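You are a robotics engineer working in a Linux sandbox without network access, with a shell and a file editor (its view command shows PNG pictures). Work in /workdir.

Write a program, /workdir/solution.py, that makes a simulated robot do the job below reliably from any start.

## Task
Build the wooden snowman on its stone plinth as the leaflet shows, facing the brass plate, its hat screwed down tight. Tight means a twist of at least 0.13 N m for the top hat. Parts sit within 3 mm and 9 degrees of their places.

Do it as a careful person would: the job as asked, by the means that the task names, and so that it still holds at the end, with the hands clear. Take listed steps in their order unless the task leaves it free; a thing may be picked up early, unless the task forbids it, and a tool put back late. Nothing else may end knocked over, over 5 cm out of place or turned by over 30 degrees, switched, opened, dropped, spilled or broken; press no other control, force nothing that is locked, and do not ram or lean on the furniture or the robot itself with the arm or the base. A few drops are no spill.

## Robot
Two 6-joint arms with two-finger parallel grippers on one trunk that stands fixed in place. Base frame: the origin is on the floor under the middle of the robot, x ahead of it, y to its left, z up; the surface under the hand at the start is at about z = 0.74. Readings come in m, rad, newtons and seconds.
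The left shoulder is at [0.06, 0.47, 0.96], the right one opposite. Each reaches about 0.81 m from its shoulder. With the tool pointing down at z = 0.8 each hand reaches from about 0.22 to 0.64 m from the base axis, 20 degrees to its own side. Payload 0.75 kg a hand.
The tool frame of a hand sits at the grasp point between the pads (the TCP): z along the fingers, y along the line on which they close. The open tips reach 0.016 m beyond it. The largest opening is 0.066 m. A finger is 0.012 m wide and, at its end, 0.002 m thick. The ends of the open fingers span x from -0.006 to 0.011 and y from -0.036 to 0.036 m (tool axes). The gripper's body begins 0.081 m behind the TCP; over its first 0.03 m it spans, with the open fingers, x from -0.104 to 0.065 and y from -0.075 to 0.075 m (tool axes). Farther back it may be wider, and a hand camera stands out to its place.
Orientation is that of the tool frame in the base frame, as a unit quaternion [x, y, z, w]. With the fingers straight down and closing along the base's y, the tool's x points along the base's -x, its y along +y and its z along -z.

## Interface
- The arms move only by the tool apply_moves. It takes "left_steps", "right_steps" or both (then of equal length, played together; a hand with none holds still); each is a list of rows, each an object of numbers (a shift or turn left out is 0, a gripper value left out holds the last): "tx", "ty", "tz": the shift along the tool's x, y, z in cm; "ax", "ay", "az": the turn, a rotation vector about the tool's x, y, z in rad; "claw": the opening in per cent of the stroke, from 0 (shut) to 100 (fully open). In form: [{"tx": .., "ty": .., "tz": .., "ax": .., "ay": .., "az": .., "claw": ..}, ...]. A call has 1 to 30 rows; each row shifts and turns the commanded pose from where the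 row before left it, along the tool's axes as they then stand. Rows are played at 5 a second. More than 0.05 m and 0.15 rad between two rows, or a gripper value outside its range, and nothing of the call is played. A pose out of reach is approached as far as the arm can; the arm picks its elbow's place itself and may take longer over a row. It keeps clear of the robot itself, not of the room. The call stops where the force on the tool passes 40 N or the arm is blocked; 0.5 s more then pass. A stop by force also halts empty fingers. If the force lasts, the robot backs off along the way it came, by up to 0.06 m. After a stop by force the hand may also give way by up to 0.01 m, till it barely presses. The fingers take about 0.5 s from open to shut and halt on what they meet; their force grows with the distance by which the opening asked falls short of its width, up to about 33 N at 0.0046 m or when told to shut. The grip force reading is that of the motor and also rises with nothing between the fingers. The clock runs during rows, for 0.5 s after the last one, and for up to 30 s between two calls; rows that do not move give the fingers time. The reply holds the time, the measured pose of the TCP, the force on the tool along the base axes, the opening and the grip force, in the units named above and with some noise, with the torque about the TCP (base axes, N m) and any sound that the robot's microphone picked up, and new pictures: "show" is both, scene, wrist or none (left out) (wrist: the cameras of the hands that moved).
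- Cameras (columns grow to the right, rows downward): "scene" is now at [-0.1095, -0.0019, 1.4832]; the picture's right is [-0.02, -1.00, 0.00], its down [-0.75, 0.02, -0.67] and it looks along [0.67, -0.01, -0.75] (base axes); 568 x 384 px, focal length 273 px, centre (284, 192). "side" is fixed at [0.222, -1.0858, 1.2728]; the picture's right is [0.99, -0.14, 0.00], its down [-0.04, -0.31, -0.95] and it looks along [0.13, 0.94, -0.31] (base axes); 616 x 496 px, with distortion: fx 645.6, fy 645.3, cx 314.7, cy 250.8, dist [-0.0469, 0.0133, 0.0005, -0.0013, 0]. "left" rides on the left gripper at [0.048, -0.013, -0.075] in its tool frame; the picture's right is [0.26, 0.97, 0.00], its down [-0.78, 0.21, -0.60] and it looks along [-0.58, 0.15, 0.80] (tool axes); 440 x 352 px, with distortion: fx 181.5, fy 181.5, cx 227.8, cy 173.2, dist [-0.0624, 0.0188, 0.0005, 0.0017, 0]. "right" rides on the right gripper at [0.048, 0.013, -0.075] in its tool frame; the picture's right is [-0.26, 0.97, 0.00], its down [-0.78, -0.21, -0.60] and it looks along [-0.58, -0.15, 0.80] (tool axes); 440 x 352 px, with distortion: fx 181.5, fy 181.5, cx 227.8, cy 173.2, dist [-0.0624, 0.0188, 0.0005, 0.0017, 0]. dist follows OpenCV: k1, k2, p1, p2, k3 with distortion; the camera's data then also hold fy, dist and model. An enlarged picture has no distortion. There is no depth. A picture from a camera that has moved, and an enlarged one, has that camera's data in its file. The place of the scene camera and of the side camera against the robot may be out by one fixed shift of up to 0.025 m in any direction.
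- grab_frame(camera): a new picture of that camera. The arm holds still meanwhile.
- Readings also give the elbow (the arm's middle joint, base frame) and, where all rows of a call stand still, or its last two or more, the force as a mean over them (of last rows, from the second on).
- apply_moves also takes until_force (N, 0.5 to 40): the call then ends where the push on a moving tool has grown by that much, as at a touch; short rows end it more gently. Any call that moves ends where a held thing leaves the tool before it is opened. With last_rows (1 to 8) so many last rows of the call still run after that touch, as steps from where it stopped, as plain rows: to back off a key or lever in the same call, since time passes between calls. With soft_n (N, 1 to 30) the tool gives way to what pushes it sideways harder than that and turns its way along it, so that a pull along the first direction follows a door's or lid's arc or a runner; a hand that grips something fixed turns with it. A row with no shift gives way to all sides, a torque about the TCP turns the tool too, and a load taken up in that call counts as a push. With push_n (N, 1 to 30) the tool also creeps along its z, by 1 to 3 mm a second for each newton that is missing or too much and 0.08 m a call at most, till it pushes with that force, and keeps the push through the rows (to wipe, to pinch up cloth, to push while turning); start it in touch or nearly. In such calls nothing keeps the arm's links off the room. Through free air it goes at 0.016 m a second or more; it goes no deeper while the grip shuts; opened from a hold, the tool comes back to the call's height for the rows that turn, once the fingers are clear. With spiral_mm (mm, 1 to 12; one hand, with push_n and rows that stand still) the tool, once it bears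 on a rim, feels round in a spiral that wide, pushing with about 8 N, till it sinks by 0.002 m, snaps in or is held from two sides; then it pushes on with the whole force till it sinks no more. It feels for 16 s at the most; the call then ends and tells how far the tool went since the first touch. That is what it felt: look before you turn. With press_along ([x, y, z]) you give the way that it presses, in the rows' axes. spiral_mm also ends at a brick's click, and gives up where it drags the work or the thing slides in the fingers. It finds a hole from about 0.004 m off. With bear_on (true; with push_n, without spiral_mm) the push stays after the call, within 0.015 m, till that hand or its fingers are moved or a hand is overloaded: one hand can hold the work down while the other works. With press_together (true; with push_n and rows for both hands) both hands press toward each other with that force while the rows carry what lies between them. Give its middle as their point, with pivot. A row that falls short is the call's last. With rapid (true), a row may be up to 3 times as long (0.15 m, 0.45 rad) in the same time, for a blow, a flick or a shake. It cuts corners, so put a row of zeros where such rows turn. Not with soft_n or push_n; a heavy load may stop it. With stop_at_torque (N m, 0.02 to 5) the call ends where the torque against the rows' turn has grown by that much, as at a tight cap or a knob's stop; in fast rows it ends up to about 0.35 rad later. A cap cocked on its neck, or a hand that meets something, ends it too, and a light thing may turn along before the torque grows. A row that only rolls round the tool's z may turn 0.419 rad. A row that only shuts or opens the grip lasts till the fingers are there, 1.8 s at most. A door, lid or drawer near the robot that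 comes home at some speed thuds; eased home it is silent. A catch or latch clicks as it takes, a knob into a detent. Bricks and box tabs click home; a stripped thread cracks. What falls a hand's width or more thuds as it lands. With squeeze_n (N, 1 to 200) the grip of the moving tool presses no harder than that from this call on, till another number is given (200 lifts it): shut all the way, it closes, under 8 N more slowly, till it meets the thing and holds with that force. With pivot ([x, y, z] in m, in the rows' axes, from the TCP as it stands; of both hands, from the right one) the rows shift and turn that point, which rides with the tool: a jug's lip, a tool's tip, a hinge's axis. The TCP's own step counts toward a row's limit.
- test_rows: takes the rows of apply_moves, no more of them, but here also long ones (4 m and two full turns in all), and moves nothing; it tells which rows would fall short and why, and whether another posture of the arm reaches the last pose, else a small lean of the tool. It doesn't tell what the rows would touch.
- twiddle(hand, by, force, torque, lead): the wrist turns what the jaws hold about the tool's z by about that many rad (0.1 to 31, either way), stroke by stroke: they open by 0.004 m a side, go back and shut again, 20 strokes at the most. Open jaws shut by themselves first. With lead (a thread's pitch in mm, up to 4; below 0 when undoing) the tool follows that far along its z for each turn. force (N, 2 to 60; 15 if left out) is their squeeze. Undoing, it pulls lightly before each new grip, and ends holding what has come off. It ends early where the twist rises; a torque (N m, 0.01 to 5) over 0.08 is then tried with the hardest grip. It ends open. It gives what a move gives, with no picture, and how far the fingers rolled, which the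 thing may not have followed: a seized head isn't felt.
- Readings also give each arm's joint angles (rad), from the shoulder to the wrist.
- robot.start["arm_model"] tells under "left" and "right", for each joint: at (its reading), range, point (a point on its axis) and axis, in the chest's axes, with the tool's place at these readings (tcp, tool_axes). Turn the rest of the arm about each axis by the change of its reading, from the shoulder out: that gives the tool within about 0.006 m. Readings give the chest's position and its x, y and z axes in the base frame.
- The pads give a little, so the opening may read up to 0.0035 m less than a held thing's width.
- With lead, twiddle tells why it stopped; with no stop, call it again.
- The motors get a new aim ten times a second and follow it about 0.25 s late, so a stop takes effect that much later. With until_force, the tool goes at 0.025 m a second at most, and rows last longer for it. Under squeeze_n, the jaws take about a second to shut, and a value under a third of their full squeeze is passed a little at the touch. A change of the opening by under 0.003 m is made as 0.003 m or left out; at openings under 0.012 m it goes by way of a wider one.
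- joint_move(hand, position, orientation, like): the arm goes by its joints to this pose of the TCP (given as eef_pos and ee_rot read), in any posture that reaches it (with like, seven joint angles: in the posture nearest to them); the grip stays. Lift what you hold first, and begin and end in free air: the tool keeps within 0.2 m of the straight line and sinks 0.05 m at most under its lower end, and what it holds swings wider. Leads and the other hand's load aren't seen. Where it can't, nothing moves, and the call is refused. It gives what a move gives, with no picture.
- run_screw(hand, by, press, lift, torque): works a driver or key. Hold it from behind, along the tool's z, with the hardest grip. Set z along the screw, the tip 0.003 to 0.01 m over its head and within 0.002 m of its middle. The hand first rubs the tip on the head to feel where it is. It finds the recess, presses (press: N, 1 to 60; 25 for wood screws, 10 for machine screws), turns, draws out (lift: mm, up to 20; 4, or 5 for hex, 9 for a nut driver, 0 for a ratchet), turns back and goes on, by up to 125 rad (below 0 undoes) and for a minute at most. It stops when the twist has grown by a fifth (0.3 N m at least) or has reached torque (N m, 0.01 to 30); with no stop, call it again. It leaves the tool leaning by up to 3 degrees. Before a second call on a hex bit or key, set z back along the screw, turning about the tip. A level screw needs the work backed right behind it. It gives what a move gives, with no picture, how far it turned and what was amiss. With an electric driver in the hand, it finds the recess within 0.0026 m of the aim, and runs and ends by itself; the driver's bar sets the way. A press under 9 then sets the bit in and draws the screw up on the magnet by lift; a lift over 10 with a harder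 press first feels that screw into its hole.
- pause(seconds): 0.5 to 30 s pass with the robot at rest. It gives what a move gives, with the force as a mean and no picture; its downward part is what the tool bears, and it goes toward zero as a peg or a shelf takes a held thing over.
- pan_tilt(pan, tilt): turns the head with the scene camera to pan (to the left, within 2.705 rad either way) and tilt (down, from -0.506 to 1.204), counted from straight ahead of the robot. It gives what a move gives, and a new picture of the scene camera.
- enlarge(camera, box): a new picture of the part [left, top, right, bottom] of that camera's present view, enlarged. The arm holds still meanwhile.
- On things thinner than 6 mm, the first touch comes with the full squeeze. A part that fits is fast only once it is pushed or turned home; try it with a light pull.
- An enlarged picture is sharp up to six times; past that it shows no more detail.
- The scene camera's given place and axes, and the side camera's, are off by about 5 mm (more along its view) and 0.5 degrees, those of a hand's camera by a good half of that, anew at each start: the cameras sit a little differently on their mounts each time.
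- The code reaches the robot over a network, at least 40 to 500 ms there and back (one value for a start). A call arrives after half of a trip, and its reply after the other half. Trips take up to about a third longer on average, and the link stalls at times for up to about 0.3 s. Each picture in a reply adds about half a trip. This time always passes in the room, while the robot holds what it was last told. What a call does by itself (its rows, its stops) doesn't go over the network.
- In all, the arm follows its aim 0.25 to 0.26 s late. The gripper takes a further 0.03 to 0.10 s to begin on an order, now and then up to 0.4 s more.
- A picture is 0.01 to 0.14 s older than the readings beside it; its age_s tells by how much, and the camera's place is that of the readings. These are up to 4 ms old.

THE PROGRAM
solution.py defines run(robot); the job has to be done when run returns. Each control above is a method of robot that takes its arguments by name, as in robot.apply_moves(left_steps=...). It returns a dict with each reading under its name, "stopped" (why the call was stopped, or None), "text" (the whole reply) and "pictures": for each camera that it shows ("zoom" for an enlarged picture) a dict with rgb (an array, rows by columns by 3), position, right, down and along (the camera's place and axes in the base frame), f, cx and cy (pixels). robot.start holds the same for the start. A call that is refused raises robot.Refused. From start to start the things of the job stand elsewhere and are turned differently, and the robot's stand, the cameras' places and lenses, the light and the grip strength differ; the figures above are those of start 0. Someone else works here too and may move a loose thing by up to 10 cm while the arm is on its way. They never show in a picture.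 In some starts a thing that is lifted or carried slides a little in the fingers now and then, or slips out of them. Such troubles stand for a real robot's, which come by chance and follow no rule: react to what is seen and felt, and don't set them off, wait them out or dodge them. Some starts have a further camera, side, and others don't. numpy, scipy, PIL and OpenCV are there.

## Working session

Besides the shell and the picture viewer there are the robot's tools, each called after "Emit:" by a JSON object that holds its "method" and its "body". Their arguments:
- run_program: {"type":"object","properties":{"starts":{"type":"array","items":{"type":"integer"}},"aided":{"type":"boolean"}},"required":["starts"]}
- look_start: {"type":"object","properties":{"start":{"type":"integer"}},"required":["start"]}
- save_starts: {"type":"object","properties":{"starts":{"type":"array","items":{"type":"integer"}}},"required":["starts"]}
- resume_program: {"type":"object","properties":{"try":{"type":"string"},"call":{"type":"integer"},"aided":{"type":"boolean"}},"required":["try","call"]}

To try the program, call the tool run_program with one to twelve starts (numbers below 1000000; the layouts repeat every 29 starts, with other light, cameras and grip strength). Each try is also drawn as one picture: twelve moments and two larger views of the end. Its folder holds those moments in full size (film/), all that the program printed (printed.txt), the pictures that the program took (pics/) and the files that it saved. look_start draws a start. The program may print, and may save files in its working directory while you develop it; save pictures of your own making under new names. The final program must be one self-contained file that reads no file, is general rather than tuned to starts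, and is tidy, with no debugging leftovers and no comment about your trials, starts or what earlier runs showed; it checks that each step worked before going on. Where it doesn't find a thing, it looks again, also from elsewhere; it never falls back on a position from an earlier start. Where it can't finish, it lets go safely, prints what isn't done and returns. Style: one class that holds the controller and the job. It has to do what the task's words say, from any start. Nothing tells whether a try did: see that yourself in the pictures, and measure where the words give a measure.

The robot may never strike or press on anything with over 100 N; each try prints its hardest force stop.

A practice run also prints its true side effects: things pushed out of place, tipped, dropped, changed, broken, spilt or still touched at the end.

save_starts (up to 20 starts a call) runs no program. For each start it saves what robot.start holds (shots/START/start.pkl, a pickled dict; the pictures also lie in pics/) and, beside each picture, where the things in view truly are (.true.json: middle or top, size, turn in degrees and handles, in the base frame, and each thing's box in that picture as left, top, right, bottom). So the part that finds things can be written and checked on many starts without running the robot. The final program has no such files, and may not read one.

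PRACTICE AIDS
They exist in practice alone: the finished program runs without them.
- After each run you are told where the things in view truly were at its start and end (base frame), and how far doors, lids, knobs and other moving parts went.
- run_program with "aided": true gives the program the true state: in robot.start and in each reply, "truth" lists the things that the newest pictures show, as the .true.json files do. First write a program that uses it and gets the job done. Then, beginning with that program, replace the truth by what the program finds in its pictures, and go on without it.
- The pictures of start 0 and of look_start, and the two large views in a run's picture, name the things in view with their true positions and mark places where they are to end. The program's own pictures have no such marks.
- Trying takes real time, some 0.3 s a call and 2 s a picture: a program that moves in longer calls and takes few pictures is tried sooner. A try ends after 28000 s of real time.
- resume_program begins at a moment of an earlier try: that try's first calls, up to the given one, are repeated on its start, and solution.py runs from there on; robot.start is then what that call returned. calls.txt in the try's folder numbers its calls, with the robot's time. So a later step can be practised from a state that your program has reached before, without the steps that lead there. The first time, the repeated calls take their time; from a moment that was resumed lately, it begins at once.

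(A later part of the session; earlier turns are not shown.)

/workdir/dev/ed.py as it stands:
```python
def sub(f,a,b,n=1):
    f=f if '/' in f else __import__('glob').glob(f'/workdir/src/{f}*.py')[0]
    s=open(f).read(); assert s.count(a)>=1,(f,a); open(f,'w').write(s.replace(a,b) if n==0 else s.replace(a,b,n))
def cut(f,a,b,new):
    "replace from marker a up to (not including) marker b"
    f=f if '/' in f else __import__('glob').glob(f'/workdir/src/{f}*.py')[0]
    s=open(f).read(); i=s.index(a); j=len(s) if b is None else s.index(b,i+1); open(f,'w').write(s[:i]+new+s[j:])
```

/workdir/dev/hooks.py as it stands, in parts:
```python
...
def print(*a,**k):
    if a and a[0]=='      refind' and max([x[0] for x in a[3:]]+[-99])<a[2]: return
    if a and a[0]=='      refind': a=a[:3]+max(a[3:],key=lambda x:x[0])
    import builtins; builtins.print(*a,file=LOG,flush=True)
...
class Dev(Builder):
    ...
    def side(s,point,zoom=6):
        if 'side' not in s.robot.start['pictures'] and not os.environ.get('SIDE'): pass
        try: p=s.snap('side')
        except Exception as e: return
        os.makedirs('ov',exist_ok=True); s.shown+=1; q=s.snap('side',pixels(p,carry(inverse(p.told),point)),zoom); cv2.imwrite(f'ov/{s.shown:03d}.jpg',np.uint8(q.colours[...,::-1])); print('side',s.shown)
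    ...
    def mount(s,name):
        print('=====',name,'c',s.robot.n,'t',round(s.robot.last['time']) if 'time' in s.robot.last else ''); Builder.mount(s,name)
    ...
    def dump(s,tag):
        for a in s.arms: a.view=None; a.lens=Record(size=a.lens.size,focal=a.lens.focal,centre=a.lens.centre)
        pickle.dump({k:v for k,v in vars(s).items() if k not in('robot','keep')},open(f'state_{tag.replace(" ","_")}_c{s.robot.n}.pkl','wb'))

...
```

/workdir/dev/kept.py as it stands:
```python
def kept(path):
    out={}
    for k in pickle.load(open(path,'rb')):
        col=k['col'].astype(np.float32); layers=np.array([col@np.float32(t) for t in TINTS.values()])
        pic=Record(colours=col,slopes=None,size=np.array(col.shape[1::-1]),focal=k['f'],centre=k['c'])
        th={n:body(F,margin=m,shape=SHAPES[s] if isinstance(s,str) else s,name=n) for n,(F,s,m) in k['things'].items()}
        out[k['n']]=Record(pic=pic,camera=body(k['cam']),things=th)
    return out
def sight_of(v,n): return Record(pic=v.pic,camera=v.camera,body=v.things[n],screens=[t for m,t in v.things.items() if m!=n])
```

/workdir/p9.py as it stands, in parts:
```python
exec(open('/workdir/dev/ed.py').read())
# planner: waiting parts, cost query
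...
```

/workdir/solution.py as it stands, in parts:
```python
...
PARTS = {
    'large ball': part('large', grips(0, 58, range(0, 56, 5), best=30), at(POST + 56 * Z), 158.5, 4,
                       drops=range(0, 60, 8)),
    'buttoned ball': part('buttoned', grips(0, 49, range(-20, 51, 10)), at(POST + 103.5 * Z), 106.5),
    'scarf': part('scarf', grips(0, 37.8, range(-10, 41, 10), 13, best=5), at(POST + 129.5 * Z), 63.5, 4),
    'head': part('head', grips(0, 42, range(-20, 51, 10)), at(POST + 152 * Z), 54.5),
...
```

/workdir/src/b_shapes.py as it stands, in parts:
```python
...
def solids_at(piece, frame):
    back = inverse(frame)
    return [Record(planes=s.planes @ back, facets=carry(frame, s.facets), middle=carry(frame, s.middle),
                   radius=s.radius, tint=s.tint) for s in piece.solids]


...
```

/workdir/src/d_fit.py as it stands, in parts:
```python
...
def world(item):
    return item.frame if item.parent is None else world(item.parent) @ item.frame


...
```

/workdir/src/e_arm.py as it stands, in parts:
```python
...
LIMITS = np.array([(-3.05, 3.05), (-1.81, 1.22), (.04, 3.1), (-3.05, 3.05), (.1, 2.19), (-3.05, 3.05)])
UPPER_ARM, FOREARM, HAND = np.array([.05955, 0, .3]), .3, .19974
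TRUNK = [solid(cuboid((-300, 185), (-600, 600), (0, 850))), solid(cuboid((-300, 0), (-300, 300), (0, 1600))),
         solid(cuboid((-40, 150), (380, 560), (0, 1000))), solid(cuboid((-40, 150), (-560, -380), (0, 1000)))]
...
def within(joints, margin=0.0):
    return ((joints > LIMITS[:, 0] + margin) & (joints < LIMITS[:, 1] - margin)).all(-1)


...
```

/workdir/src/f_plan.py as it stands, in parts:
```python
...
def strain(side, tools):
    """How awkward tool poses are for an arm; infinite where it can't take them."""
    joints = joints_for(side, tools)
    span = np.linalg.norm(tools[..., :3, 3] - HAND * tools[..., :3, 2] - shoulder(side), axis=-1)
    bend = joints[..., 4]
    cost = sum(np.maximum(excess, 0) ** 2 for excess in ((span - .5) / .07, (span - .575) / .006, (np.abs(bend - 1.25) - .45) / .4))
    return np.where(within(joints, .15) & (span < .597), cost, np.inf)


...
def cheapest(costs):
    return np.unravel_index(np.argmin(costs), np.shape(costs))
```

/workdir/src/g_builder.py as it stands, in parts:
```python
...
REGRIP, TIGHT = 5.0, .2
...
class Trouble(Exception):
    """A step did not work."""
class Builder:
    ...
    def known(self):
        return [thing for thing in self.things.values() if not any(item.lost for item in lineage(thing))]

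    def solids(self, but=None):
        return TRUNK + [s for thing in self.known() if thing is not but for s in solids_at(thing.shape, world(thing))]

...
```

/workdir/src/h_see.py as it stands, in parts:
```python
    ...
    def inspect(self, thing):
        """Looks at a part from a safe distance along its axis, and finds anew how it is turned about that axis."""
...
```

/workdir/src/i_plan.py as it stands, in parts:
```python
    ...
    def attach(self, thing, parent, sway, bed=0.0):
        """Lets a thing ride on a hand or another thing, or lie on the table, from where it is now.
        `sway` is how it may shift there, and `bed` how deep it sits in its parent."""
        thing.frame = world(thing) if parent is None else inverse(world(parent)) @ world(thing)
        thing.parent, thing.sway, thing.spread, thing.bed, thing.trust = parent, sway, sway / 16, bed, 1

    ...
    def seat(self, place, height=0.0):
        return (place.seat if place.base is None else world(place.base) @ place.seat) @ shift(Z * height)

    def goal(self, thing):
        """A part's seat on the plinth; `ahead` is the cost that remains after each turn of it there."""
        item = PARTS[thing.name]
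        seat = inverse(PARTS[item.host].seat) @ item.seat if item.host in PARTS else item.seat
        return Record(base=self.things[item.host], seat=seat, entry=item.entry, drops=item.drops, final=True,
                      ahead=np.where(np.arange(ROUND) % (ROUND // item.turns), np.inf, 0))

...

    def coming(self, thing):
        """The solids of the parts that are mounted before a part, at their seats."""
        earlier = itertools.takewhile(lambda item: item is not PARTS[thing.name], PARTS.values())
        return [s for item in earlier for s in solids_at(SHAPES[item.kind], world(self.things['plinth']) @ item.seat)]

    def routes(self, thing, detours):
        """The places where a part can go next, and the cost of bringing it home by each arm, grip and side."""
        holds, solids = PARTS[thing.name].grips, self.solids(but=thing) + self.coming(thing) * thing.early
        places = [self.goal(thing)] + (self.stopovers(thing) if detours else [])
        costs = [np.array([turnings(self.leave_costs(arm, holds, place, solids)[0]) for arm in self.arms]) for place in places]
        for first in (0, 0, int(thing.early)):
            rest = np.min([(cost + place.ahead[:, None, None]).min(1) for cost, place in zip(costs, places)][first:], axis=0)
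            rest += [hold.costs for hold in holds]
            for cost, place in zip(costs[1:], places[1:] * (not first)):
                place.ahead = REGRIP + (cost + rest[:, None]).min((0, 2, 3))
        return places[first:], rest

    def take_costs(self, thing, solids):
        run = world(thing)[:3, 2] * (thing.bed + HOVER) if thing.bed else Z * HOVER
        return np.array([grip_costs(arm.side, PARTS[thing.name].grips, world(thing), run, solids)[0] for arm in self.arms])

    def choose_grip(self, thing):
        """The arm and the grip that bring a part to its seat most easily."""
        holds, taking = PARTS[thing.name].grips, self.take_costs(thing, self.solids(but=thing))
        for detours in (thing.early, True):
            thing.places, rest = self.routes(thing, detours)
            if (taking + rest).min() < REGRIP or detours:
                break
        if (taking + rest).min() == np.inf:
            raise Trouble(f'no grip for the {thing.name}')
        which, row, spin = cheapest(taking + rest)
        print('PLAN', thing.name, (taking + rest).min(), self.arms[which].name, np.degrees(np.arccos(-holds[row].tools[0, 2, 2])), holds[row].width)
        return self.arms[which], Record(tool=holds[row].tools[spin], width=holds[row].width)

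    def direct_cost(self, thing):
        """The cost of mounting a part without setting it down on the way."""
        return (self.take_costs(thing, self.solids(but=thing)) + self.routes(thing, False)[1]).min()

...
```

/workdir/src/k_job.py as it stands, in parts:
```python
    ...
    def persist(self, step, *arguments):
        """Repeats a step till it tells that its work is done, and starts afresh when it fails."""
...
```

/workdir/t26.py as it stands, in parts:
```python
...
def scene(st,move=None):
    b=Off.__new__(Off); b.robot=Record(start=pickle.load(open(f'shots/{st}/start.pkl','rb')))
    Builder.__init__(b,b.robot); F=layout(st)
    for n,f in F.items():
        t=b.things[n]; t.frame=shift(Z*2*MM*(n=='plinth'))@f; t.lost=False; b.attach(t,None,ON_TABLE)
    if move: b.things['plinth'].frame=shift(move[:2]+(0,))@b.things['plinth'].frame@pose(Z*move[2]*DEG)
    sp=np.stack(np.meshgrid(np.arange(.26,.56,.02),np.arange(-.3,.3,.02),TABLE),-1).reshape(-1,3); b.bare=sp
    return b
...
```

```bash
cd /workdir; cat src/k_job.py dev/hooks.py dev/full.py dev/replay.py; cat t26.py t27.py t27b.py t28.py
```

```text
    # ------------------------------------------------------------ the job

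    def use(self, arm):
        for other in self.arms:
            if other is not arm:
                self.park(other)

    def prepare(self):
        """Finds the things, and how far each arm's readings are off."""
        if self.head is None:
            self.survey()
            for arm in self.arms:
                print('camera', self.calibrate_camera(arm))
        for name in ('plinth', 'block'):
            if self.things[name].lost:
                self.seek_by_hand(self.things[name])
        middle = (world(self.things['plinth'])[:3, 3] + world(self.things['block'])[:3, 3]) / 2
        for arm in self.arms:
            toward = unit((shoulder(arm.side) - middle) * (1, 1, 0))
            for aside, turn in ((.05, 0), (.1, -50)):
                self.vantage(middle + Y * arm.side * aside, unit(Z + .45 * rot(Z * turn * arm.side * DEG) @ toward), .36, [arm])
                self.look(arm)
        offset = np.mean([arm.error[6:] for arm in self.arms], axis=0) * (1, 1, 0)
        print('offset', offset, [arm.error for arm in self.arms])
        for item in [self.head] + [thing for thing in self.known() if thing.parent is None]:
            item.frame = shift(-offset) @ item.frame
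        self.bare -= offset
        for arm in self.arms:
            arm.error[6:] -= offset
            arm.hand.frame = self.true_tool(arm, arm.joints)
        return True

    def seated(self, thing):
        """Whether a part is at its place; the hat may still be up on its thread."""
        off = self.misfit(thing)[0]
        if thing.kind == 'hat' and not self.tight:
            off[5] = max(off[5] - PARTS['hat'].drops[0], 0)
        print('MISFIT', thing.name, off / np.repeat([DEG, MM], 3))
        turn = (4 if thing.kind == 'arm' else 7) * DEG
        return np.linalg.norm(off[:2]) < 7 * DEG and abs(off[2]) < turn and np.linalg.norm(off[3:]) < 2.2 * MM

    def recover(self):
        """Backs the hands off after a step has failed, and sees anew where everything is."""
        for arm in self.arms:
            thing, place = arm.held, arm.place
            if thing and place and twist(self.seat(place), world(thing))[5] < place.entry - 6 * MM and self.slipped(arm):
                self.release(arm, place)
            elif thing and arm.width < 3 * MM:
                print('DROPPED', arm.held.name)
                self.attach(thing, None, ON_TABLE)
                thing.lost, arm.held, arm.place = True, None, None
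            elif thing and place:
                arm.place = None
                self.play(arm, self.line(arm, self.seat(place, place.entry + 2 * HOVER) @ inverse(thing.frame), 4 * MM))
            if not arm.held and self.room(arm, arm.joints, self.solids()) < 15 * MM:
                self.claw(arm, opening(arm.width))
                self.glide(arm, arm.hand.frame @ shift(-Z * STANDOFF))
        self.survey()

    def slipped(self, arm):
        return arm.width < arm.held.girth - 4 * MM

    def advance(self, thing):
        """Takes the next step toward having a part at its place. Tells whether it is there."""
        holder = next((arm for arm in self.arms if arm.held is thing), None)
        lost = [other for other in self.things.values() if other.lost and other.kind != 'leaflet']
        if any(other.amiss for other in self.known() if other.parent is None):
            self.survey()
        elif thing.amiss and not holder:
            self.attach(thing, thing.parent, thing.sway, thing.bed)
            self.inspect(thing)
        elif lost:
            self.seek_by_hand(lost[0])
        elif holder:
            place = self.choose_place(holder)
            self.enter(holder, place)
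            self.push_home(holder, place)
            thing.early = False
            self.release(holder, place)
        elif not self.entered(thing):
            self.inspect(thing)
            arm, grip = self.choose_grip(thing)
            self.grasp(arm, thing, grip)
            self.lift(arm)
        elif not self.seated(thing):
            self.adjust(thing)
        elif thing.kind == 'hat' and not self.tight:
            self.screw(thing)
            self.tight = True
        else:
            return True
        return False

    def persist(self, step, *arguments):
        """Repeats a step till it tells that its work is done, and starts afresh when it fails."""
        failures = []
        for _ in range(30):
            try:
                if self.shaken:
                    self.recover()
                self.shaken = False
                if step(*arguments):
                    return
            except Trouble as trouble:
                print(f'Starting afresh: {trouble}.')
                self.shaken, failures = True, failures + [trouble]
                if len(failures) > 7:
                    break
        raise Trouble(failures[-1] if failures else 'the work does not get on')

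    def bring_in(self, thing):
        """Moves a loose part to a free spot, step by step, if it is marked for that. Tells whether it is there."""
        return not thing.early or self.advance(thing)

    def mount(self, name):
        self.persist(self.advance, self.things[name])

    def confirm(self, thing):
        """Looks at a mitten again, which other work may have jostled, and sets it right. Tells whether it was."""
        thing.spread = thing.spread + doubt(8 * Z)
        self.inspect(thing)
        if self.seated(thing):
            return True
        self.mount(thing.name)
        return False

    def build(self):
        self.persist(self.prepare)
        for thing in [thing for thing in self.known() if thing.name in PARTS and thing.parent is None]:
            thing.early = self.take_costs(thing, self.solids(but=thing) + self.coming(thing)).min() > 2 * REGRIP
            self.persist(self.bring_in, thing)
        *snowman, tree, broom = PARTS
        for name in snowman:
            self.mount(name)
            self.dump(name)
        for name in sorted((tree, broom), key=lambda name: -self.direct_cost(self.things[name])):
            self.mount(name)
            self.dump(name)
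        for name in ('left arm', 'right arm'):
            self.persist(self.confirm, self.things[name])
        for arm in self.arms:
            self.park(arm)
import glob, pickle, time, sys, traceback, os
np.set_printoptions(precision=2, suppress=True, linewidth=200)
exec(open('/workdir/dev/lay.py').read())
def overlay(sights, scale=2):
    pic=sights[0].pic
    im=cv2.resize(np.clip(pic.colours[...,::-1],0,255).astype(np.uint8),None,fx=scale,fy=scale,interpolation=cv2.INTER_CUBIC)
    for s in sights:
        l=outline(s)
        if not len(l.points): continue
        off,w=nearest_edges(s.pic,l,3)
        for p,o,ww in zip(l.places,off,w):
            col=(0,255,0) if (ww>.3 and abs(o)<.6) else (0,255,255) if (ww>.3 and abs(o)<1.2) else (255,0,255)
            cv2.circle(im,tuple(int(x) for x in np.rint(((p+.5)*scale-.5)*16)),14,col,-1,cv2.LINE_AA,4)
    return im
LOG=open('log.txt','w')
import faulthandler; faulthandler.dump_traceback_later(LIMIT if 'LIMIT' in globals() else 2400,exit=True,file=LOG)
def print(*a,**k):
    if a and a[0]=='      refind' and max([x[0] for x in a[3:]]+[-99])<a[2]: return
    if a and a[0]=='      refind': a=a[:3]+max(a[3:],key=lambda x:x[0])
    import builtins; builtins.print(*a,file=LOG,flush=True)
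class Counter:
    def __init__(s,robot): s.r=robot; s.n=0; s.start=robot.start; s.Refused=robot.Refused; s.last=robot.start
    def __getattr__(s,k):
        f=getattr(s.r,k)
        def g(**kw):
            r=f(**kw); s.n+=1; s.last=r
            if r.get('stopped') or 'sound' in r['text']: print('  REPLY',s.n,k,r['text'][:400].replace('\n',' | '))
            return r
        return g
class Dev(Builder):
    shown=0
    def show(s,sights):
        if not sights: return
        if s.keep is not None: s.keep.append(dict(n=s.shown+1,col=sights[0].pic.colours.astype(np.float16),f=sights[0].pic.focal,c=sights[0].pic.centre,cam=world(sights[0].camera),things={getattr(x,'name','fingers'):(world(x),x.shape if not hasattr(x,'name') else x.kind,x.margin) for x in sights[0].screens+[sights[0].body]}))
        s.shown+=1; os.makedirs('ov',exist_ok=True)
        cv2.imwrite(f'ov/{s.shown:03d}.jpg',overlay(sights),[cv2.IMWRITE_JPEG_QUALITY,85])
        print(f'  [{s.shown} c{s.robot.n}]',' '.join(f"{getattr(x.body,'name','fing').replace(' ','')[:6]}:{x.count}/{x.support:.2f}" for x in sights if getattr(x,'count',0)>8), getattr(s,'innovation',np.zeros(6))/np.repeat([DEG,MM],3))
    def follow(s,arm,path):
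        Builder.follow(s,arm,path); print('   joints off',np.rint((arm.joints-path[-1])*1e3).astype(int),'rows',len(path),'lags',np.rint(arm.lags[1:]*1e3).astype(int).tolist())
    keep=None
    def snap(s,arm,focus=None):
        pic=Builder.snap(s,arm,focus); os.makedirs('st',exist_ok=True)
        class P(pickle.Pickler):
            def persistent_id(p,o):
                return 'x' if isinstance(o,Record) and (hasattr(o,'edges') or hasattr(o,'colours')) or isinstance(o,np.ndarray) and o.size>400 else None
        with open(f'st/{s.robot.n}.pkl','wb') as f: P(f).dump(dict(things=s.things,arms=s.arms,arm=arm.name,head=s.head))
        return pic
    def side(s,point,zoom=6):
        if 'side' not in s.robot.start['pictures'] and not os.environ.get('SIDE'): pass
        try: p=s.snap('side')
        except Exception as e: return
        os.makedirs('ov',exist_ok=True); s.shown+=1; q=s.snap('side',pixels(p,carry(inverse(p.told),point)),zoom); cv2.imwrite(f'ov/{s.shown:03d}.jpg',np.uint8(q.colours[...,::-1])); print('side',s.shown)
    def prepare(s):
        Builder.prepare(s); s.dump('prep'); return True
    def mount(s,name):
        print('=====',name,'c',s.robot.n,'t',round(s.robot.last['time']) if 'time' in s.robot.last else ''); Builder.mount(s,name)
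    def recover(s):
        s.dump('trouble'); Builder.recover(s)
    def dump(s,tag):
        for a in s.arms: a.view=None; a.lens=Record(size=a.lens.size,focal=a.lens.focal,centre=a.lens.centre)
        pickle.dump({k:v for k,v in vars(s).items() if k not in('robot','keep')},open(f'state_{tag.replace(" ","_")}_c{s.robot.n}.pkl','wb'))

def revive(robot,path):
    b=Dev.__new__(Dev); b.robot=Counter(robot); vars(b).update(pickle.load(open(path,'rb'))); b.robot.n=int(path.split('_c')[-1][:-4])
    for n,t in b.things.items():
        t.kind=PARTS[n].kind if n in PARTS else n; t.shape=SHAPES[t.kind]
    for a in b.arms:
        a.fingers.margin=1.5*MM
        if not hasattr(a,'lags'): a.lags=np.zeros((3,6))
    b.note(robot.start) if 'left_joint angles' in robot.start else None
    return b
def run(robot):
    b=Dev(Counter(robot)); t0=time.time()
    try: b.build()
    except Exception: print(traceback.format_exc())
    print('END',time.time()-t0,[n for n in PARTS if not b.seated(b.things[n])],b.tight)
import json,pickle,os,time,sys
from PIL import Image
np.set_printoptions(precision=2, suppress=True, linewidth=200)
exec(open('/workdir/dev/hooks.py').read().split('LOG=')[0])
class Off(Builder):
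    def show(s,sights):
        s.last=sights
        if s.loud: print('     ',' '.join(f"{getattr(x.body,'name','fing').replace(' ','')[:6]}:{x.count}/{x.support:.2f}" for x in sights if getattr(x,'count',0)>8))
    loud=False
    def snap(s,arm,focus=None): return s.pic
def offline(run,state,start):
    b=Off.__new__(Off); vars(b).update(pickle.load(open(glob.glob(f'/workdir/runs/{run}/state_{state}.pkl')[0],'rb'))); b.run=run
    st=pickle.load(open(f'/workdir/shots/{start}/start.pkl','rb'))
    for n,t in b.things.items(): t.shape=SHAPES[t.kind]
    for a in b.arms:
        a.lens=picture(st['pictures'][a.name]); a.nominal=inverse(tool_at(a.side,read_joints(st,a.name)))@a.lens.told
    return b
def feed(b,arm,n,width=None):
    E=[int(l.split()[0]) for l in open(f'/workdir/runs/{b.run}/calls.txt') if l.split()[3]=='enlarge']
    f=sorted(glob.glob(f'/workdir/runs/{b.run}/pics/*_zoom.json'),key=lambda x:int(os.path.basename(x).split('_')[0]))[E.index(n)]; raw=json.load(open(f)); raw['rgb']=np.array(Image.open(f[:-4]+'png').convert('RGB'))
    b.pic=picture(raw); j=joints_for(arm.side,b.pic.told@inverse(arm.nominal))
    arm.spread=arm.spread+np.linalg.norm(j-arm.joints)*np.diag(np.r_[[.004]*6,[.001]*3]**2); arm.joints=j; arm.hand.frame=b.true_tool(arm,j)
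    if width: arm.width=width
    return b.pic
def moment(run,call):
    "state just before the look at this call, with its picture"
    class U(pickle.Unpickler):
        def persistent_load(u,i): return None
    d=U(open(f'/workdir/runs/{run}/st/{call}.pkl','rb')).load(); b=Off.__new__(Off); vars(b).update(d); b.run=run
    for n,t in b.things.items(): t.shape=SHAPES[t.kind]; t.skin=skin(t.shape,6*MM)
    arm=[a for a in b.arms if a.name==d['arm']][0]; b.pic=zoom_pic(run,call)
    return b,arm
def zoom_pic(run,n):
    E=[int(l.split()[0]) for l in open(f'/workdir/runs/{run}/calls.txt') if l.split()[3]=='enlarge']
    f=sorted(glob.glob(f'/workdir/runs/{run}/pics/*_zoom.json'),key=lambda x:int(os.path.basename(x).split('_')[0]))[E.index(n)]; raw=json.load(open(f)); raw['rgb']=np.array(Image.open(f[:-4]+'png').convert('RGB'))
    return picture(raw)
exec(open('load.py').read()); exec(open('dev/replay.py').read())
import sys
def scene(st,move=None):
    b=Off.__new__(Off); b.robot=Record(start=pickle.load(open(f'shots/{st}/start.pkl','rb')))
    Builder.__init__(b,b.robot); F=layout(st)
    for n,f in F.items():
        t=b.things[n]; t.frame=shift(Z*2*MM*(n=='plinth'))@f; t.lost=False; b.attach(t,None,ON_TABLE)
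    if move: b.things['plinth'].frame=shift(move[:2]+(0,))@b.things['plinth'].frame@pose(Z*move[2]*DEG)
    sp=np.stack(np.meshgrid(np.arange(.26,.56,.02),np.arange(-.3,.3,.02),TABLE),-1).reshape(-1,3); b.bare=sp
    return b
def study(st,move=None):
    b=scene(st,move); out=[]
    if b.things['plinth'].lost or b.things['block'].lost: return
    for n in PARTS:
        t=b.things[n]
        if not t.lost:
            try: b.choose_grip(t); out.append(f'{LAST[2]:.1f}{LAST[3][0]}{LAST[4]:.0f}')
            except Trouble as e: out.append('NONE')
        else: out.append('?')
        g=b.goal(t); t.lost=False; t.parent=g.base; t.frame=g.seat; t.bed=g.entry
        if n=='hat':
            try: b.choose_stroke(t); out.append(f'S{LAST[1]:.1f}')
            except Trouble: out.append('SNONE')
    import builtins; builtins.print(st,' '.join(f'{o:>8}' for o in out),flush=True)
def print(*a):
    global LAST; LAST=a
if __name__=='__main__':
    for st in eval(sys.argv[1]): study(st,eval(sys.argv[2]) if len(sys.argv)>2 else None)
__name__='x'; exec(open('t26.py').read()); del print
def upto(st,name,move=None):
    b=scene(st,move)
    for n in PARTS:
        t=b.things[n]
        if n==name: return b,t
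        g=b.goal(t); t.lost=False; t.parent=g.base; t.frame=g.seat; t.bed=g.entry
for st,name in ((1,'broom'),(13,'broom'),(7,'hat')):
    b,t=upto(st,name); holds=PARTS[name].grips; solids=b.solids(but=t); g=b.goal(t)
    print(st,name,world(t)[:3,3],b.seat(g)[:3,3],heading(b.things['plinth'].frame)/DEG)
    for arm in b.arms:
        run=world(t)[:3,2]*(t.bed+HOVER)
        print(arm.name,'take ',grip_costs(arm.side,holds,world(t),run,solids)[0].min(1))
        print(arm.name,'leave',b.leave_costs(arm,holds,g,solids)[0].min(1))
        print(arm.name,'reach',np.array([strain(arm.side,b.seat(g)@h.tools).min() for h in holds]))
exec(open('t27.py').read().split('for st,name')[0])
b,t=upto(7,'hat'); holds=PARTS['hat'].grips; solids=b.solids(but=t)
for arm in b.arms:
  for h in holds:
    T=world(t)@h.tools; c=strain(arm.side,T); sp=np.linalg.norm(T[:,:3,3]-HAND*T[:,:3,2]-shoulder(arm.side),axis=1)
    o=[(int(k),round(float(sp[k]),3),*[int(1e3*g) for g in np.min([hand_gaps(T[k]@shift(-Z*d),opening(h.width),solids) for d in (0,.02,.045)],0)]) for k in np.flatnonzero(c<np.inf)]
    print(arm.name,round(np.degrees(np.arctan2(-h.tools[0,0,2],-h.tools[0,2,2]))),round(sp.min(),3),o)
exec(open('t27.py').read().split('for st,name')[0])
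for st in (7,11,15,1):
    b=scene(st)
    for t in [t for t in b.known() if t.name in PARTS and t.parent is None]:
        c=b.take_costs(t,b.solids(but=t)+b.coming(t)).min(); print(st,t.name,round(c,1))
        if c>10:
            t.early=True; b.choose_grip(t); print([(p.seat[:2,3],p.ahead.min()) for p in t.places])
for st in (1,13,0):
    b,t=upto(st,'tree'); print([b.direct_cost(b.things[n]) for n in ('tree','broom')]); b.choose_grip(b.things['broom'])
```

```bash
cd /workdir; timeout 600 python3 t27b.py 2>&1 | cut -c1-250; cat dev/lay.py; ls shots/7/pics
```

```text
left 30 0.584 []
left 25 0.6 []
left 20 0.616 []
left 15 0.633 []
left 10 0.65 []
left 5 0.668 []
left 0 0.686 []
left -5 0.668 []
left -10 0.65 []
left -15 0.633 []
left -20 0.616 []
left -25 0.599 []
left -30 0.583 []
left -35 0.568 []
left -40 0.555 [(12, 0.56, 11, -13), (13, 0.555, 11, -9), (14, 0.561, 11, -19)]
right 30 0.612 []
right 25 0.627 []
right 20 0.643 []
right 15 0.66 []
right 10 0.678 []
right 5 0.695 []
right 0 0.713 []
right -5 0.695 []
right -10 0.678 []
right -15 0.66 []
right -20 0.643 []
right -25 0.627 []
right -30 0.611 []
right -35 0.596 []
right -40 0.583 []
import json,glob
NAMES={'large snowball':'large ball','buttoned snowball':'buttoned ball','scarf ring':'scarf','snowman head':'head','top hat':'hat','stone plinth':'plinth','trimmings block':'block','leaflet':'leaflet'}
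def frames_from_truth(things):
    F={}
    for t in things:
        n=NAMES.get(t['name'])
        if n:
            c=np.array(t['centre']); c[2]=TABLE+{'large ball':.026,'buttoned ball':.0215,'scarf':.0045,'head':.018}.get(n,0)
            F[n]=pose(Z*t['yaw']*DEG,c)
    return F
def layout(st):
    F=frames_from_truth([t for f in glob.glob(f'/workdir/shots/{st}/pics/*.true.json') for t in json.load(open(f))['things']])
    return F
ALLN={'large snowball':'large','buttoned snowball':'buttoned','scarf ring':'scarf','snowman head':'head','top hat':'hat','stone plinth':'plinth','trimmings block':'block','earmuff band':'earmuffs','carrot nose':'nose','mitten arm':'arm','toy broom':'broom','tall fir tree':'tree'}
000_left.json
000_left.png
000_left.true.json
000_right.json
000_right.png
000_right.true.json
000_scene.json
000_scene.png
000_scene.true.json
000_side.json
000_side.png
000_side.true.json
```

View /workdir/shots/7/pics/000_scene.png

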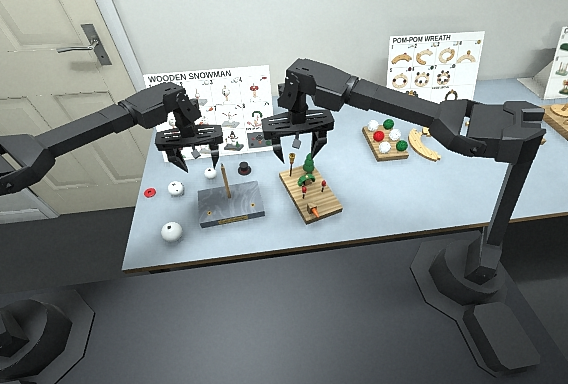

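```bash
cd /workdir; python3 - <<'E'
import json,glob
for st in range(20):
    T={}
    for f in glob.glob(f'shots/{st}/pics/*.true.json'):
        for t in json.load(open(f))['things']:
            if t['name'] in('stone plinth','top hat','trimmings block','large snowball','buttoned snowball','scarf ring','snowman head'): T[t['name']]=t
    print(st,' '.join(f"{n.split()[-1][:4] if 'ball' not in n else n[:4]}({t['centre'][0]:.2f},{t['centre'][1]:.2f}{',%d'%t['yaw'] if n in('stone plinth','trimmings block') else ''})" for n,t in sorted(T.items())))
E
```

```text
0 butt(0.36,0.32) larg(0.28,0.22) ring(0.49,0.32) head(0.44,0.25) plin(0.44,0.05,61) hat(0.52,0.22) bloc(0.42,-0.17,-96)
1 butt(0.36,0.09) larg(0.33,0.01) ring(0.40,0.19) head(0.33,0.21) plin(0.42,-0.11,-176) hat(0.50,0.06) bloc(0.42,-0.31,-81)
2 butt(0.37,0.37) larg(0.28,0.19) ring(0.37,0.29) head(0.47,0.28) plin(0.41,0.12,-94) hat(0.54,0.18) bloc(0.34,-0.14,-95)
3 butt(0.47,0.25) larg(0.37,0.30) ring(0.33,0.21) head(0.47,0.17) plin(0.30,0.05,-107) hat(0.24,0.25) bloc(0.36,-0.17,-106)
4 butt(0.52,0.17) larg(0.27,0.09) ring(0.54,-0.04) head(0.42,0.18) plin(0.39,-0.10,-92) hat(0.35,0.09) bloc(0.38,-0.29,-86)
5 butt(0.27,0.36) larg(0.42,0.28) ring(0.28,0.29) head(0.53,0.08) plin(0.39,0.12,-82) hat(0.58,0.38) bloc(0.34,-0.12,-86)
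6 butt(0.32,0.27) larg(0.57,0.37) ring(0.44,0.37) head(0.51,0.13) plin(0.36,0.10,-93) hat(0.47,0.29) bloc(0.41,-0.09,-92)
7 butt(0.51,0.25) larg(0.33,0.25) ring(0.52,0.34) head(0.56,0.14) plin(0.42,0.07,-85) hat(0.58,0.02) bloc(0.44,-0.19,-75)
8 butt(0.28,0.26) larg(0.53,0.09) ring(0.36,0.21) head(0.43,0.28) plin(0.38,0.00,-95) hat(0.51,0.19) bloc(0.41,-0.23,-106)
9 butt(0.28,0.38) larg(0.41,0.40) ring(0.41,0.28) head(0.52,0.19) plin(0.36,0.11,-76) hat(0.62,0.26) bloc(0.36,-0.12,-70)
10 butt(0.26,0.33) larg(0.28,0.22) ring(0.46,0.21) head(0.48,0.30) plin(0.30,0.05,-105) hat(0.37,0.23) bloc(0.36,-0.16,-90)
11 butt(0.35,0.22) larg(0.45,0.22) ring(0.46,0.32) head(0.59,0.23) plin(0.43,0.04,-96) hat(0.55,-0.01) bloc(0.42,-0.16,-81)
12 butt(0.43,0.33) larg(0.33,0.27) ring(0.51,0.33) head(0.55,0.11) plin(0.37,0.11,-5) hat(0.54,0.24) bloc(0.35,-0.07,-88)
13 butt(0.43,0.08) larg(0.32,0.10) ring(0.52,0.13) head(0.37,0.20) plin(0.37,-0.08,179) hat(0.52,-0.01) bloc(0.42,-0.32,-76)
14 butt(0.42,0.37) larg(0.38,0.25) ring(0.46,0.30) head(0.56,0.23) plin(0.40,0.07,-177) hat(0.55,0.32) bloc(0.33,-0.10,-95)
15 butt(0.58,0.27) larg(0.35,0.26) ring(0.44,0.24) head(0.59,0.18) plin(0.44,0.05,-108) hat(0.56,-0.13) bloc(0.39,-0.15,-86)
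16 butt(0.26,0.20) larg(0.54,0.27) ring(0.53,0.17) head(0.43,0.22) plin(0.41,0.05,-7) hat(0.34,0.21) bloc(0.36,-0.17,-103)
17 butt(0.56,0.27) larg(0.40,0.21) ring(0.48,0.31) head(0.47,0.21) plin(0.46,0.06,11) hat(0.39,0.30) bloc(0.40,-0.15,-103)
18 butt(0.55,0.06) larg(0.53,0.20) ring(0.64,0.26) head(0.34,0.18) plin(0.39,-0.00,-89) hat(0.38,0.27) bloc(0.44,-0.23,-103)
19 butt(0.34,0.38) larg(0.36,0.27) ring(0.43,0.39) head(0.54,0.20) plin(0.39,0.10,-86) hat(0.48,0.28) bloc(0.35,-0.14,-99)
```

```bash
cd /workdir; python3 - <<'E'
import pickle
s=pickle.load(open('shots/7/start.pkl','rb'))
for k in ('left','right'):
    print([ (j['range']) for j in s['arm_model'][k]['joints']] if isinstance(s['arm_model'][k],dict) and 'joints' in s['arm_model'][k] else s['arm_model'][k])
E
cat dev/ed.py; cat load.py; grep -e REPLY runs/035_start7/log.txt | cut -c1-330 | head -20
```

```text
{'at': [0.7922, 0.45902, 0.0, 1.22051, -0.00052, 1.4776, 0.79063], 'range': [[-3.05433, 3.05433], [-1.81514, 1.22173], [0.0, 0.0], [0.03491, 3.10669], [-3.05433, 3.05433], [-1.8326, 2.19911], [-3.05433, 3.05433]], 'point': [[0.06, 0.47, -0.0481], [0.06, 0.47, 0.0], [0.06, 0.47, 0.0], [0.1908, 0.3374, 0.2426], [0.3305, 0.1958, 0.2209], [0.4003, 0.125, 0.21], [0.3992, 0.1263, 0.1053]], 'axis': [[0.0, 0.0, -1.0], [0.7119, 0.7023, 0.0], [0.0, 0.0, 0.0], [0.7119, 0.7023, 0.0], [-0.6981, 0.7077, 0.1085], [0.712, 0.7022, 0.0006], [0.0105, -0.0115, 0.9999]], 'slides': [False, False, False, False, False, False, False], 'tcp': [0.3982, 0.1273, 0.0103], 'tool_axes': [[-1.0, 0.0009, 0.0097], [0.001, 0.9999, 0.0115], [-0.0097, 0.0115, -0.9999]]}
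{'at': [0.91106, 0.31468, 0.0, 1.24547, 0.00035, 1.59523, 0.90827], 'range': [[-3.05433, 3.05433], [-1.81514, 1.22173], [0.0, 0.0], [0.03491, 3.10669], [-3.05433, 3.05433], [-1.8326, 2.19911], [-3.05433, 3.05433]], 'point': [[0.06, -0.47, -0.048], [0.06, -0.47, 0.0], [0.06, -0.47, 0.0], [0.1516, -0.3519, 0.2668], [0.2742, -0.1939, 0.269], [0.3355, -0.1149, 0.2701], [0.3346, -0.116, 0.1653]], 'axis': [[0.0, 0.0, 1.0], [-0.7901, 0.613, 0.0], [0.0, 0.0, 0.0], [-0.7901, 0.613, 0.0], [0.6129, 0.7901, 0.0107], [-0.7901, 0.613, 0.0003], [-0.0087, -0.0107, -0.9999]], 'slides': [False, False, False, False, False, False, False], 'tcp': [0.3338, -0.117, 0.0703], 'tool_axes': [[-1.0, -0.0019, 0.0079], [-0.002, 0.9999, -0.0107], [-0.0079, -0.0107, -0.9999]]}
def sub(f,a,b,n=1):
    f=f if '/' in f else __import__('glob').glob(f'/workdir/src/{f}*.py')[0]
    s=open(f).read(); assert s.count(a)>=1,(f,a); open(f,'w').write(s.replace(a,b) if n==0 else s.replace(a,b,n))
def cut(f,a,b,new):
    "replace from marker a up to (not including) marker b"
    f=f if '/' in f else __import__('glob').glob(f'/workdir/src/{f}*.py')[0]
    s=open(f).read(); i=s.index(a); j=len(s) if b is None else s.index(b,i+1); open(f,'w').write(s[:i]+new+s[j:])
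import glob
exec(compile(''.join(open(f).read() for f in sorted(glob.glob('/workdir/src/*.py'))),'src','exec'))
for f in ('/workdir/dev/tools.py','/workdir/dev/lay.py','/workdir/dev/kept.py'): exec(compile(open(f).read(),f,'exec'))
  REPLY 215 apply_moves time: 349.4 | left_eef_pos: [0.4383, 0.0767, 0.958] | left_ee_rot: [0.943, 0.289, -0.161, 0.041] | left_force: [-2.0, 2.4, -0.5] | left_wrist_torque: [-0.15, -0.08, 0.03] | left_grip_width: 0.0403 | left_gripper_force: 24.4 | left_joint angles: [0.691, 0.853, 0.0, 0.602, 0.323, 1.785, -1.803] | left_elbow
  REPLY 219 apply_moves time: 354.4 | left_eef_pos: [0.4415, 0.0863, 0.9803] | left_ee_rot: [0.934, 0.32, -0.153, 0.04] | left_force: [-20.7, 15.7, -5.9] | left_wrist_torque: [0.1, -0.13, 0.06] | left_grip_width: 0.0403 | left_gripper_force: 23.7 | left_joint angles: [0.679, 0.826, 0.0, 0.576, 0.311, 1.826, -1.74] | left_elbow: 
  REPLY 220 apply_moves time: 356.1 | left_eef_pos: [0.4467, 0.0967, 0.9895] | left_ee_rot: [0.922, 0.357, -0.146, 0.041] | left_force: [-27.2, 20.3, -11.3] | left_wrist_torque: [-0.05, -0.32, 0.14] | left_grip_width: 0.0403 | left_gripper_force: 23.9 | left_joint angles: [0.66, 0.784, 0.0, 0.62, 0.302, 1.81, -1.681] | left_elbo
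  REPLY 221 apply_moves time: 357.7 | left_eef_pos: [0.4515, 0.109, 1.0021] | left_ee_rot: [0.905, 0.399, -0.139, 0.044] | left_force: [-24.3, 18.0, -9.5] | left_wrist_torque: [0.08, -0.12, 0.08] | left_grip_width: 0.0403 | left_gripper_force: 24.2 | left_joint angles: [0.639, 0.738, 0.0, 0.66, 0.293, 1.798, -1.614] | left_elbow
  REPLY 241 apply_moves time: 381.9 | left_eef_pos: [0.4386, 0.0779, 0.9558] | left_ee_rot: [0.943, 0.289, -0.161, 0.043] | left_force: [-22.0, 17.3, -8.3] | left_wrist_torque: [-0.26, -0.21, 0.04] | left_grip_width: 0.0403 | left_gripper_force: 23.8 | left_joint angles: [0.689, 0.846, 0.0, 0.625, 0.323, 1.772, -1.81] | left_elb
  REPLY 245 apply_moves time: 387.1 | left_eef_pos: [0.4435, 0.0868, 0.9799] | left_ee_rot: [0.933, 0.322, -0.154, 0.049] | left_force: [-28.1, 21.9, -8.8] | left_wrist_torque: [-0.09, -0.3, 0.14] | left_grip_width: 0.0403 | left_gripper_force: 23.9 | left_joint angles: [0.672, 0.81, 0.0, 0.609, 0.321, 1.796, -1.745] | left_elbo
  REPLY 246 apply_moves time: 388.6 | left_eef_pos: [0.4502, 0.1011, 0.9921] | left_ee_rot: [0.915, 0.372, -0.145, 0.05] | left_force: [-26.7, 20.6, -10.4] | left_wrist_torque: [-0.01, -0.33, 0.11] | left_grip_width: 0.0403 | left_gripper_force: 24.0 | left_joint angles: [0.646, 0.757, 0.0, 0.66, 0.307, 1.778, -1.669] | left_elb
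  REPLY 264 apply_moves time: 411.2 | left_eef_pos: [0.4386, 0.0784, 0.958] | left_ee_rot: [0.943, 0.29, -0.159, 0.044] | left_force: [-13.8, 10.3, -4.1] | left_wrist_torque: [-0.24, -0.2, 0.08] | left_grip_width: 0.0403 | left_gripper_force: 23.6 | left_joint angles: [0.689, 0.84, 0.0, 0.63, 0.319, 1.77, -1.808] | left_elbow: [
```

```bash
cd /workdir; cat > p10.py <<'E'
exec(open('/workdir/dev/ed.py').read())
sub('f_',"within(joints, .15) & (span","within(joints, MARGINS) & (span")
sub('e_',"UPPER_ARM, FOREARM, HAND =","MARGINS = np.array([.1, .04, .1, .15, .15, .15])\nUPPER_ARM, FOREARM, HAND =")
cut('i_',"    def coming(self, thing):","    def routes(",'''    def foreseen(self, thing):
        """The solids around a part as they will stand when its turn has come."""
        earlier = list(itertools.takewhile(lambda name: name != thing.name, PARTS))
        plinth = world(self.things['plinth'])
        return TRUNK + [s for other in self.known() if other is not thing for s in solids_at(
            other.shape, plinth @ PARTS[other.name].seat if other.name in earlier else world(other))]

''')
sub('i_',"self.solids(but=thing) + self.coming(thing) * thing.early","self.solids(but=thing) + self.foreseen(thing) * thing.early")
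cut('i_',"    def choose_grip(self, thing):","    def direct_cost(",'''    def way_costs(self, thing):
        """The cost of bringing a part to its seat by each arm, grip and side. Notes the places on its way."""
        taking = self.take_costs(thing, self.solids(but=thing))
        for detours in (thing.early, True):
            thing.places, rest = self.routes(thing, detours)
            if (taking + rest).min() < REGRIP or detours:
                return taking + rest

    def choose_grip(self, thing):
        """The arm and the grip that bring a part to its seat most easily."""
        holds, costs = PARTS[thing.name].grips, self.way_costs(thing)
        if costs.min() == np.inf:
            raise Trouble(f'no grip for the {thing.name}')
        which, row, spin = cheapest(costs)
        print('PLAN', thing.name, costs.min(), self.arms[which].name, np.degrees(np.arccos(-holds[row].tools[0, 2, 2])), holds[row].width)
        return self.arms[which], Record(tool=holds[row].tools[spin], width=holds[row].width)

    def endangered(self, thing):
        """Whether a loose part had better be moved now, as the growing snowman would put it out of reach."""
        later = self.take_costs(thing, self.foreseen(thing)).min()
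        thing.early = True
        thing.early = later > 2 * REGRIP and self.way_costs(thing).min() < later
        return thing.early

''')
cut('k_',"        for thing in [thing for thing in self.known() if thing.name in PARTS and thing.parent is None]:","            self.dump(name)",'''        *snowman, tree, broom = PARTS
        for name in snowman:
            for thing in self.known():
                if thing.name in PARTS and thing.name != name and thing.parent is None and self.endangered(thing):
                    self.persist(self.bring_in, thing)
            self.mount(name)
''')
sub('k_',"            self.attach(thing, thing.parent, thing.sway, thing.bed)\n            self.inspect(thing)","            self.inspect(thing)")
E
python3 p10.py; cat > t28.py <<'E'
exec(open('t27.py').read().split('for st,name')[0])
for st in eval(sys.argv[1]):
    b=scene(st); t0=time.time()
    for n in list(PARTS)[:9]:
        for t in b.known():
            if t.name in PARTS and t.name!=n and t.parent is None and b.endangered(t):
                print(st,'before',n,'move',t.name); b.choose_grip(t); p=min(t.places,key=lambda p:p.ahead.min()); print([(p.seat[:2,3],p.ahead.min()) for p in t.places]); t.frame=p.seat; t.early=False
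        t=b.things[n]
        if not t.lost:
            try: b.choose_grip(t)
            except Trouble as e: print(e)
        g=b.goal(t); t.lost=False; t.parent=g.base; t.frame=g.seat; t.bed=g.entry
    print([b.direct_cost(b.things[n]) for n in ('tree','broom')],time.time()-t0)
E
timeout 550 python3 t28.py "[7,11,15,1,13,0]"
```

```text
PLAN large ball 2.582510856408943 left 50.00000000000001 0.058Traceback (most recent call last):
  File "/workdir/t28.py", line 10, in <module>
    try: b.choose_grip(t)
         ~~~~~~~~~~~~~^^^
  File "src", line 1356, in choose_grip
  File "src", line 1350, in way_costs
  File "src", line 1332, in routes
TypeError: can't multiply sequence by non-int of type 'numpy.bool'
```

```bash
cd /workdir; python3 - <<'E'
exec(open('/workdir/dev/ed.py').read())
sub('i_',"thing.early = later > 2 * REGRIP and self.way_costs(thing).min() < later","thing.early = bool(later > 2 * REGRIP and self.way_costs(thing).min() < later)")
E
timeout 570 python3 t28.py "[7,11,15,1,13,0]"
```

```text
PLAN large ball 2.582510856408943 left 50.00000000000001 0.058
PLAN buttoned ball 0.6412604634711367 left 30.000000000000004 0.049
PLAN scarf 1.266486488999647 left 10.000000000000012 0.0378
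PLAN head 2.3472716746943703 left 19.999999999999993 0.042
PLAN nose 2.807266805293976 right 80.00000000000001 0.012400000000000001
PLAN left arm 0.13209616495497037 right 19.999999999999993 0.014
PLAN right arm 5.720858616582089 right 30.000000000000004 0.014
PLAN earmuffs 2.1481585390999776 right 50.00000000000001 0.02
PLAN hat 3.651500761744817 left 40.000000000000014 0.0305
[np.float64(0.19288974995581962), np.float64(1.1057929485729994)] 33.1368305683136
PLAN large ball 2.7380775742158816 left 50.00000000000001 0.058
PLAN buttoned ball 0.6465697037043208 left 30.000000000000004 0.049
PLAN scarf 1.5958269153438729 left 19.999999999999993 0.0378
PLAN head 0.40265963511622915 left 30.000000000000004 0.042
PLAN nose 4.20983655128534 right 90.00000000000001 0.012400000000000001
PLAN left arm 0.05572043085423982 right 19.999999999999993 0.014
PLAN right arm 1.2580127800952121 left 40.000000000000014 0.014
PLAN earmuffs 1.7575456609096092 right 50.00000000000001 0.02
no grip for the hat
[np.float64(0.18938532747662268), np.float64(1.0514058966562319)] 126.83411502838135
PLAN large ball 2.5890405266805105 left 50.00000000000001 0.058
PLAN buttoned ball 0.9752092494815328 left 40.000000000000014 0.049
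PLAN scarf 1.6121725071093278 left 19.999999999999993 0.0378
PLAN head 2.5789044093004376 left 40.000000000000014 0.042
PLAN nose 4.384363664735966 right 90.00000000000001 0.012400000000000001
PLAN left arm 0.11220436989860524 right 19.999999999999993 0.014
PLAN right arm 0.9309300701765076 left 30.000000000000004 0.014
PLAN earmuffs 1.7735126181156593 right 40.000000000000014 0.02
PLAN hat 3.5456640785078735 right 35.000000000000014 0.0305
[np.float64(0.19039274512099855), np.float64(2.0201577512957996)] 26.221174955368042
PLAN large ball 4.396107328424932 right 30.000000000000004 0.058
PLAN buttoned ball 1.042873932596864 right 30.000000000000004 0.049
PLAN scarf 5.5213731972256355 left 40.000000000000014 0.0378
PLAN head 4.277112139322012 left 50.00000000000001 0.042
PLAN nose 4.058871910138878 right 90.00000000000001 0.012400000000000001
PLAN left arm 0.02040816326530612 right 19.999999999999993 0.014
PLAN right arm 2.1959728855729086 right 59.99999999999999 0.014
PLAN earmuffs 1.5078723204409477 right 30.000000000000004 0.02
PLAN hat 2.9682082826130207 right 40.000000000000014 0.0305
[np.float64(0.18707482993197277), np.float64(11.976204394025453)] 44.17468452453613
PLAN large ball 3.4565510373682775 left 55.00000000000001 0.058
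PLAN buttoned ball 1.2428478474127902 left 40.000000000000014 0.049
PLAN scarf 2.890099373839046 left 30.000000000000004 0.0378
PLAN head 0.9091255285899393 left 40.000000000000014 0.042
PLAN nose 3.398629494845336 right 80.00000000000001 0.012400000000000001
PLAN left arm 0.02040816326530612 right 30.000000000000004 0.014
PLAN right arm 1.7061360516299837 right 59.99999999999999 0.014
PLAN earmuffs 1.5078723204409548 right 30.000000000000004 0.02
PLAN hat 2.8657695786101187 left 35.000000000000014 0.0305
[np.float64(0.23532465436125577), np.float64(inf)] 35.46356749534607
PLAN large ball 2.582510856408963 left 50.00000000000001 0.058
PLAN buttoned ball 0.5756433071153321 left 40.000000000000014 0.049
PLAN scarf 1.2849070458451708 left 10.000000000000012 0.0378
PLAN head 0.11026570358871049 left 19.999999999999993 0.042
PLAN nose 3.8177000488846486 right 80.00000000000001 0.012400000000000001
PLAN left arm 6.769146231657124 right 30.000000000000004 0.014
PLAN right arm 0.02040816326530612 right 30.000000000000004 0.014
PLAN earmuffs 2.1099609207088794 right 40.000000000000014 0.02
PLAN hat 0.7493589076841631 left 19.999999999999993 0.0305
[np.float64(inf), np.float64(0.18946359248641872)] 38.924822092056274
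```

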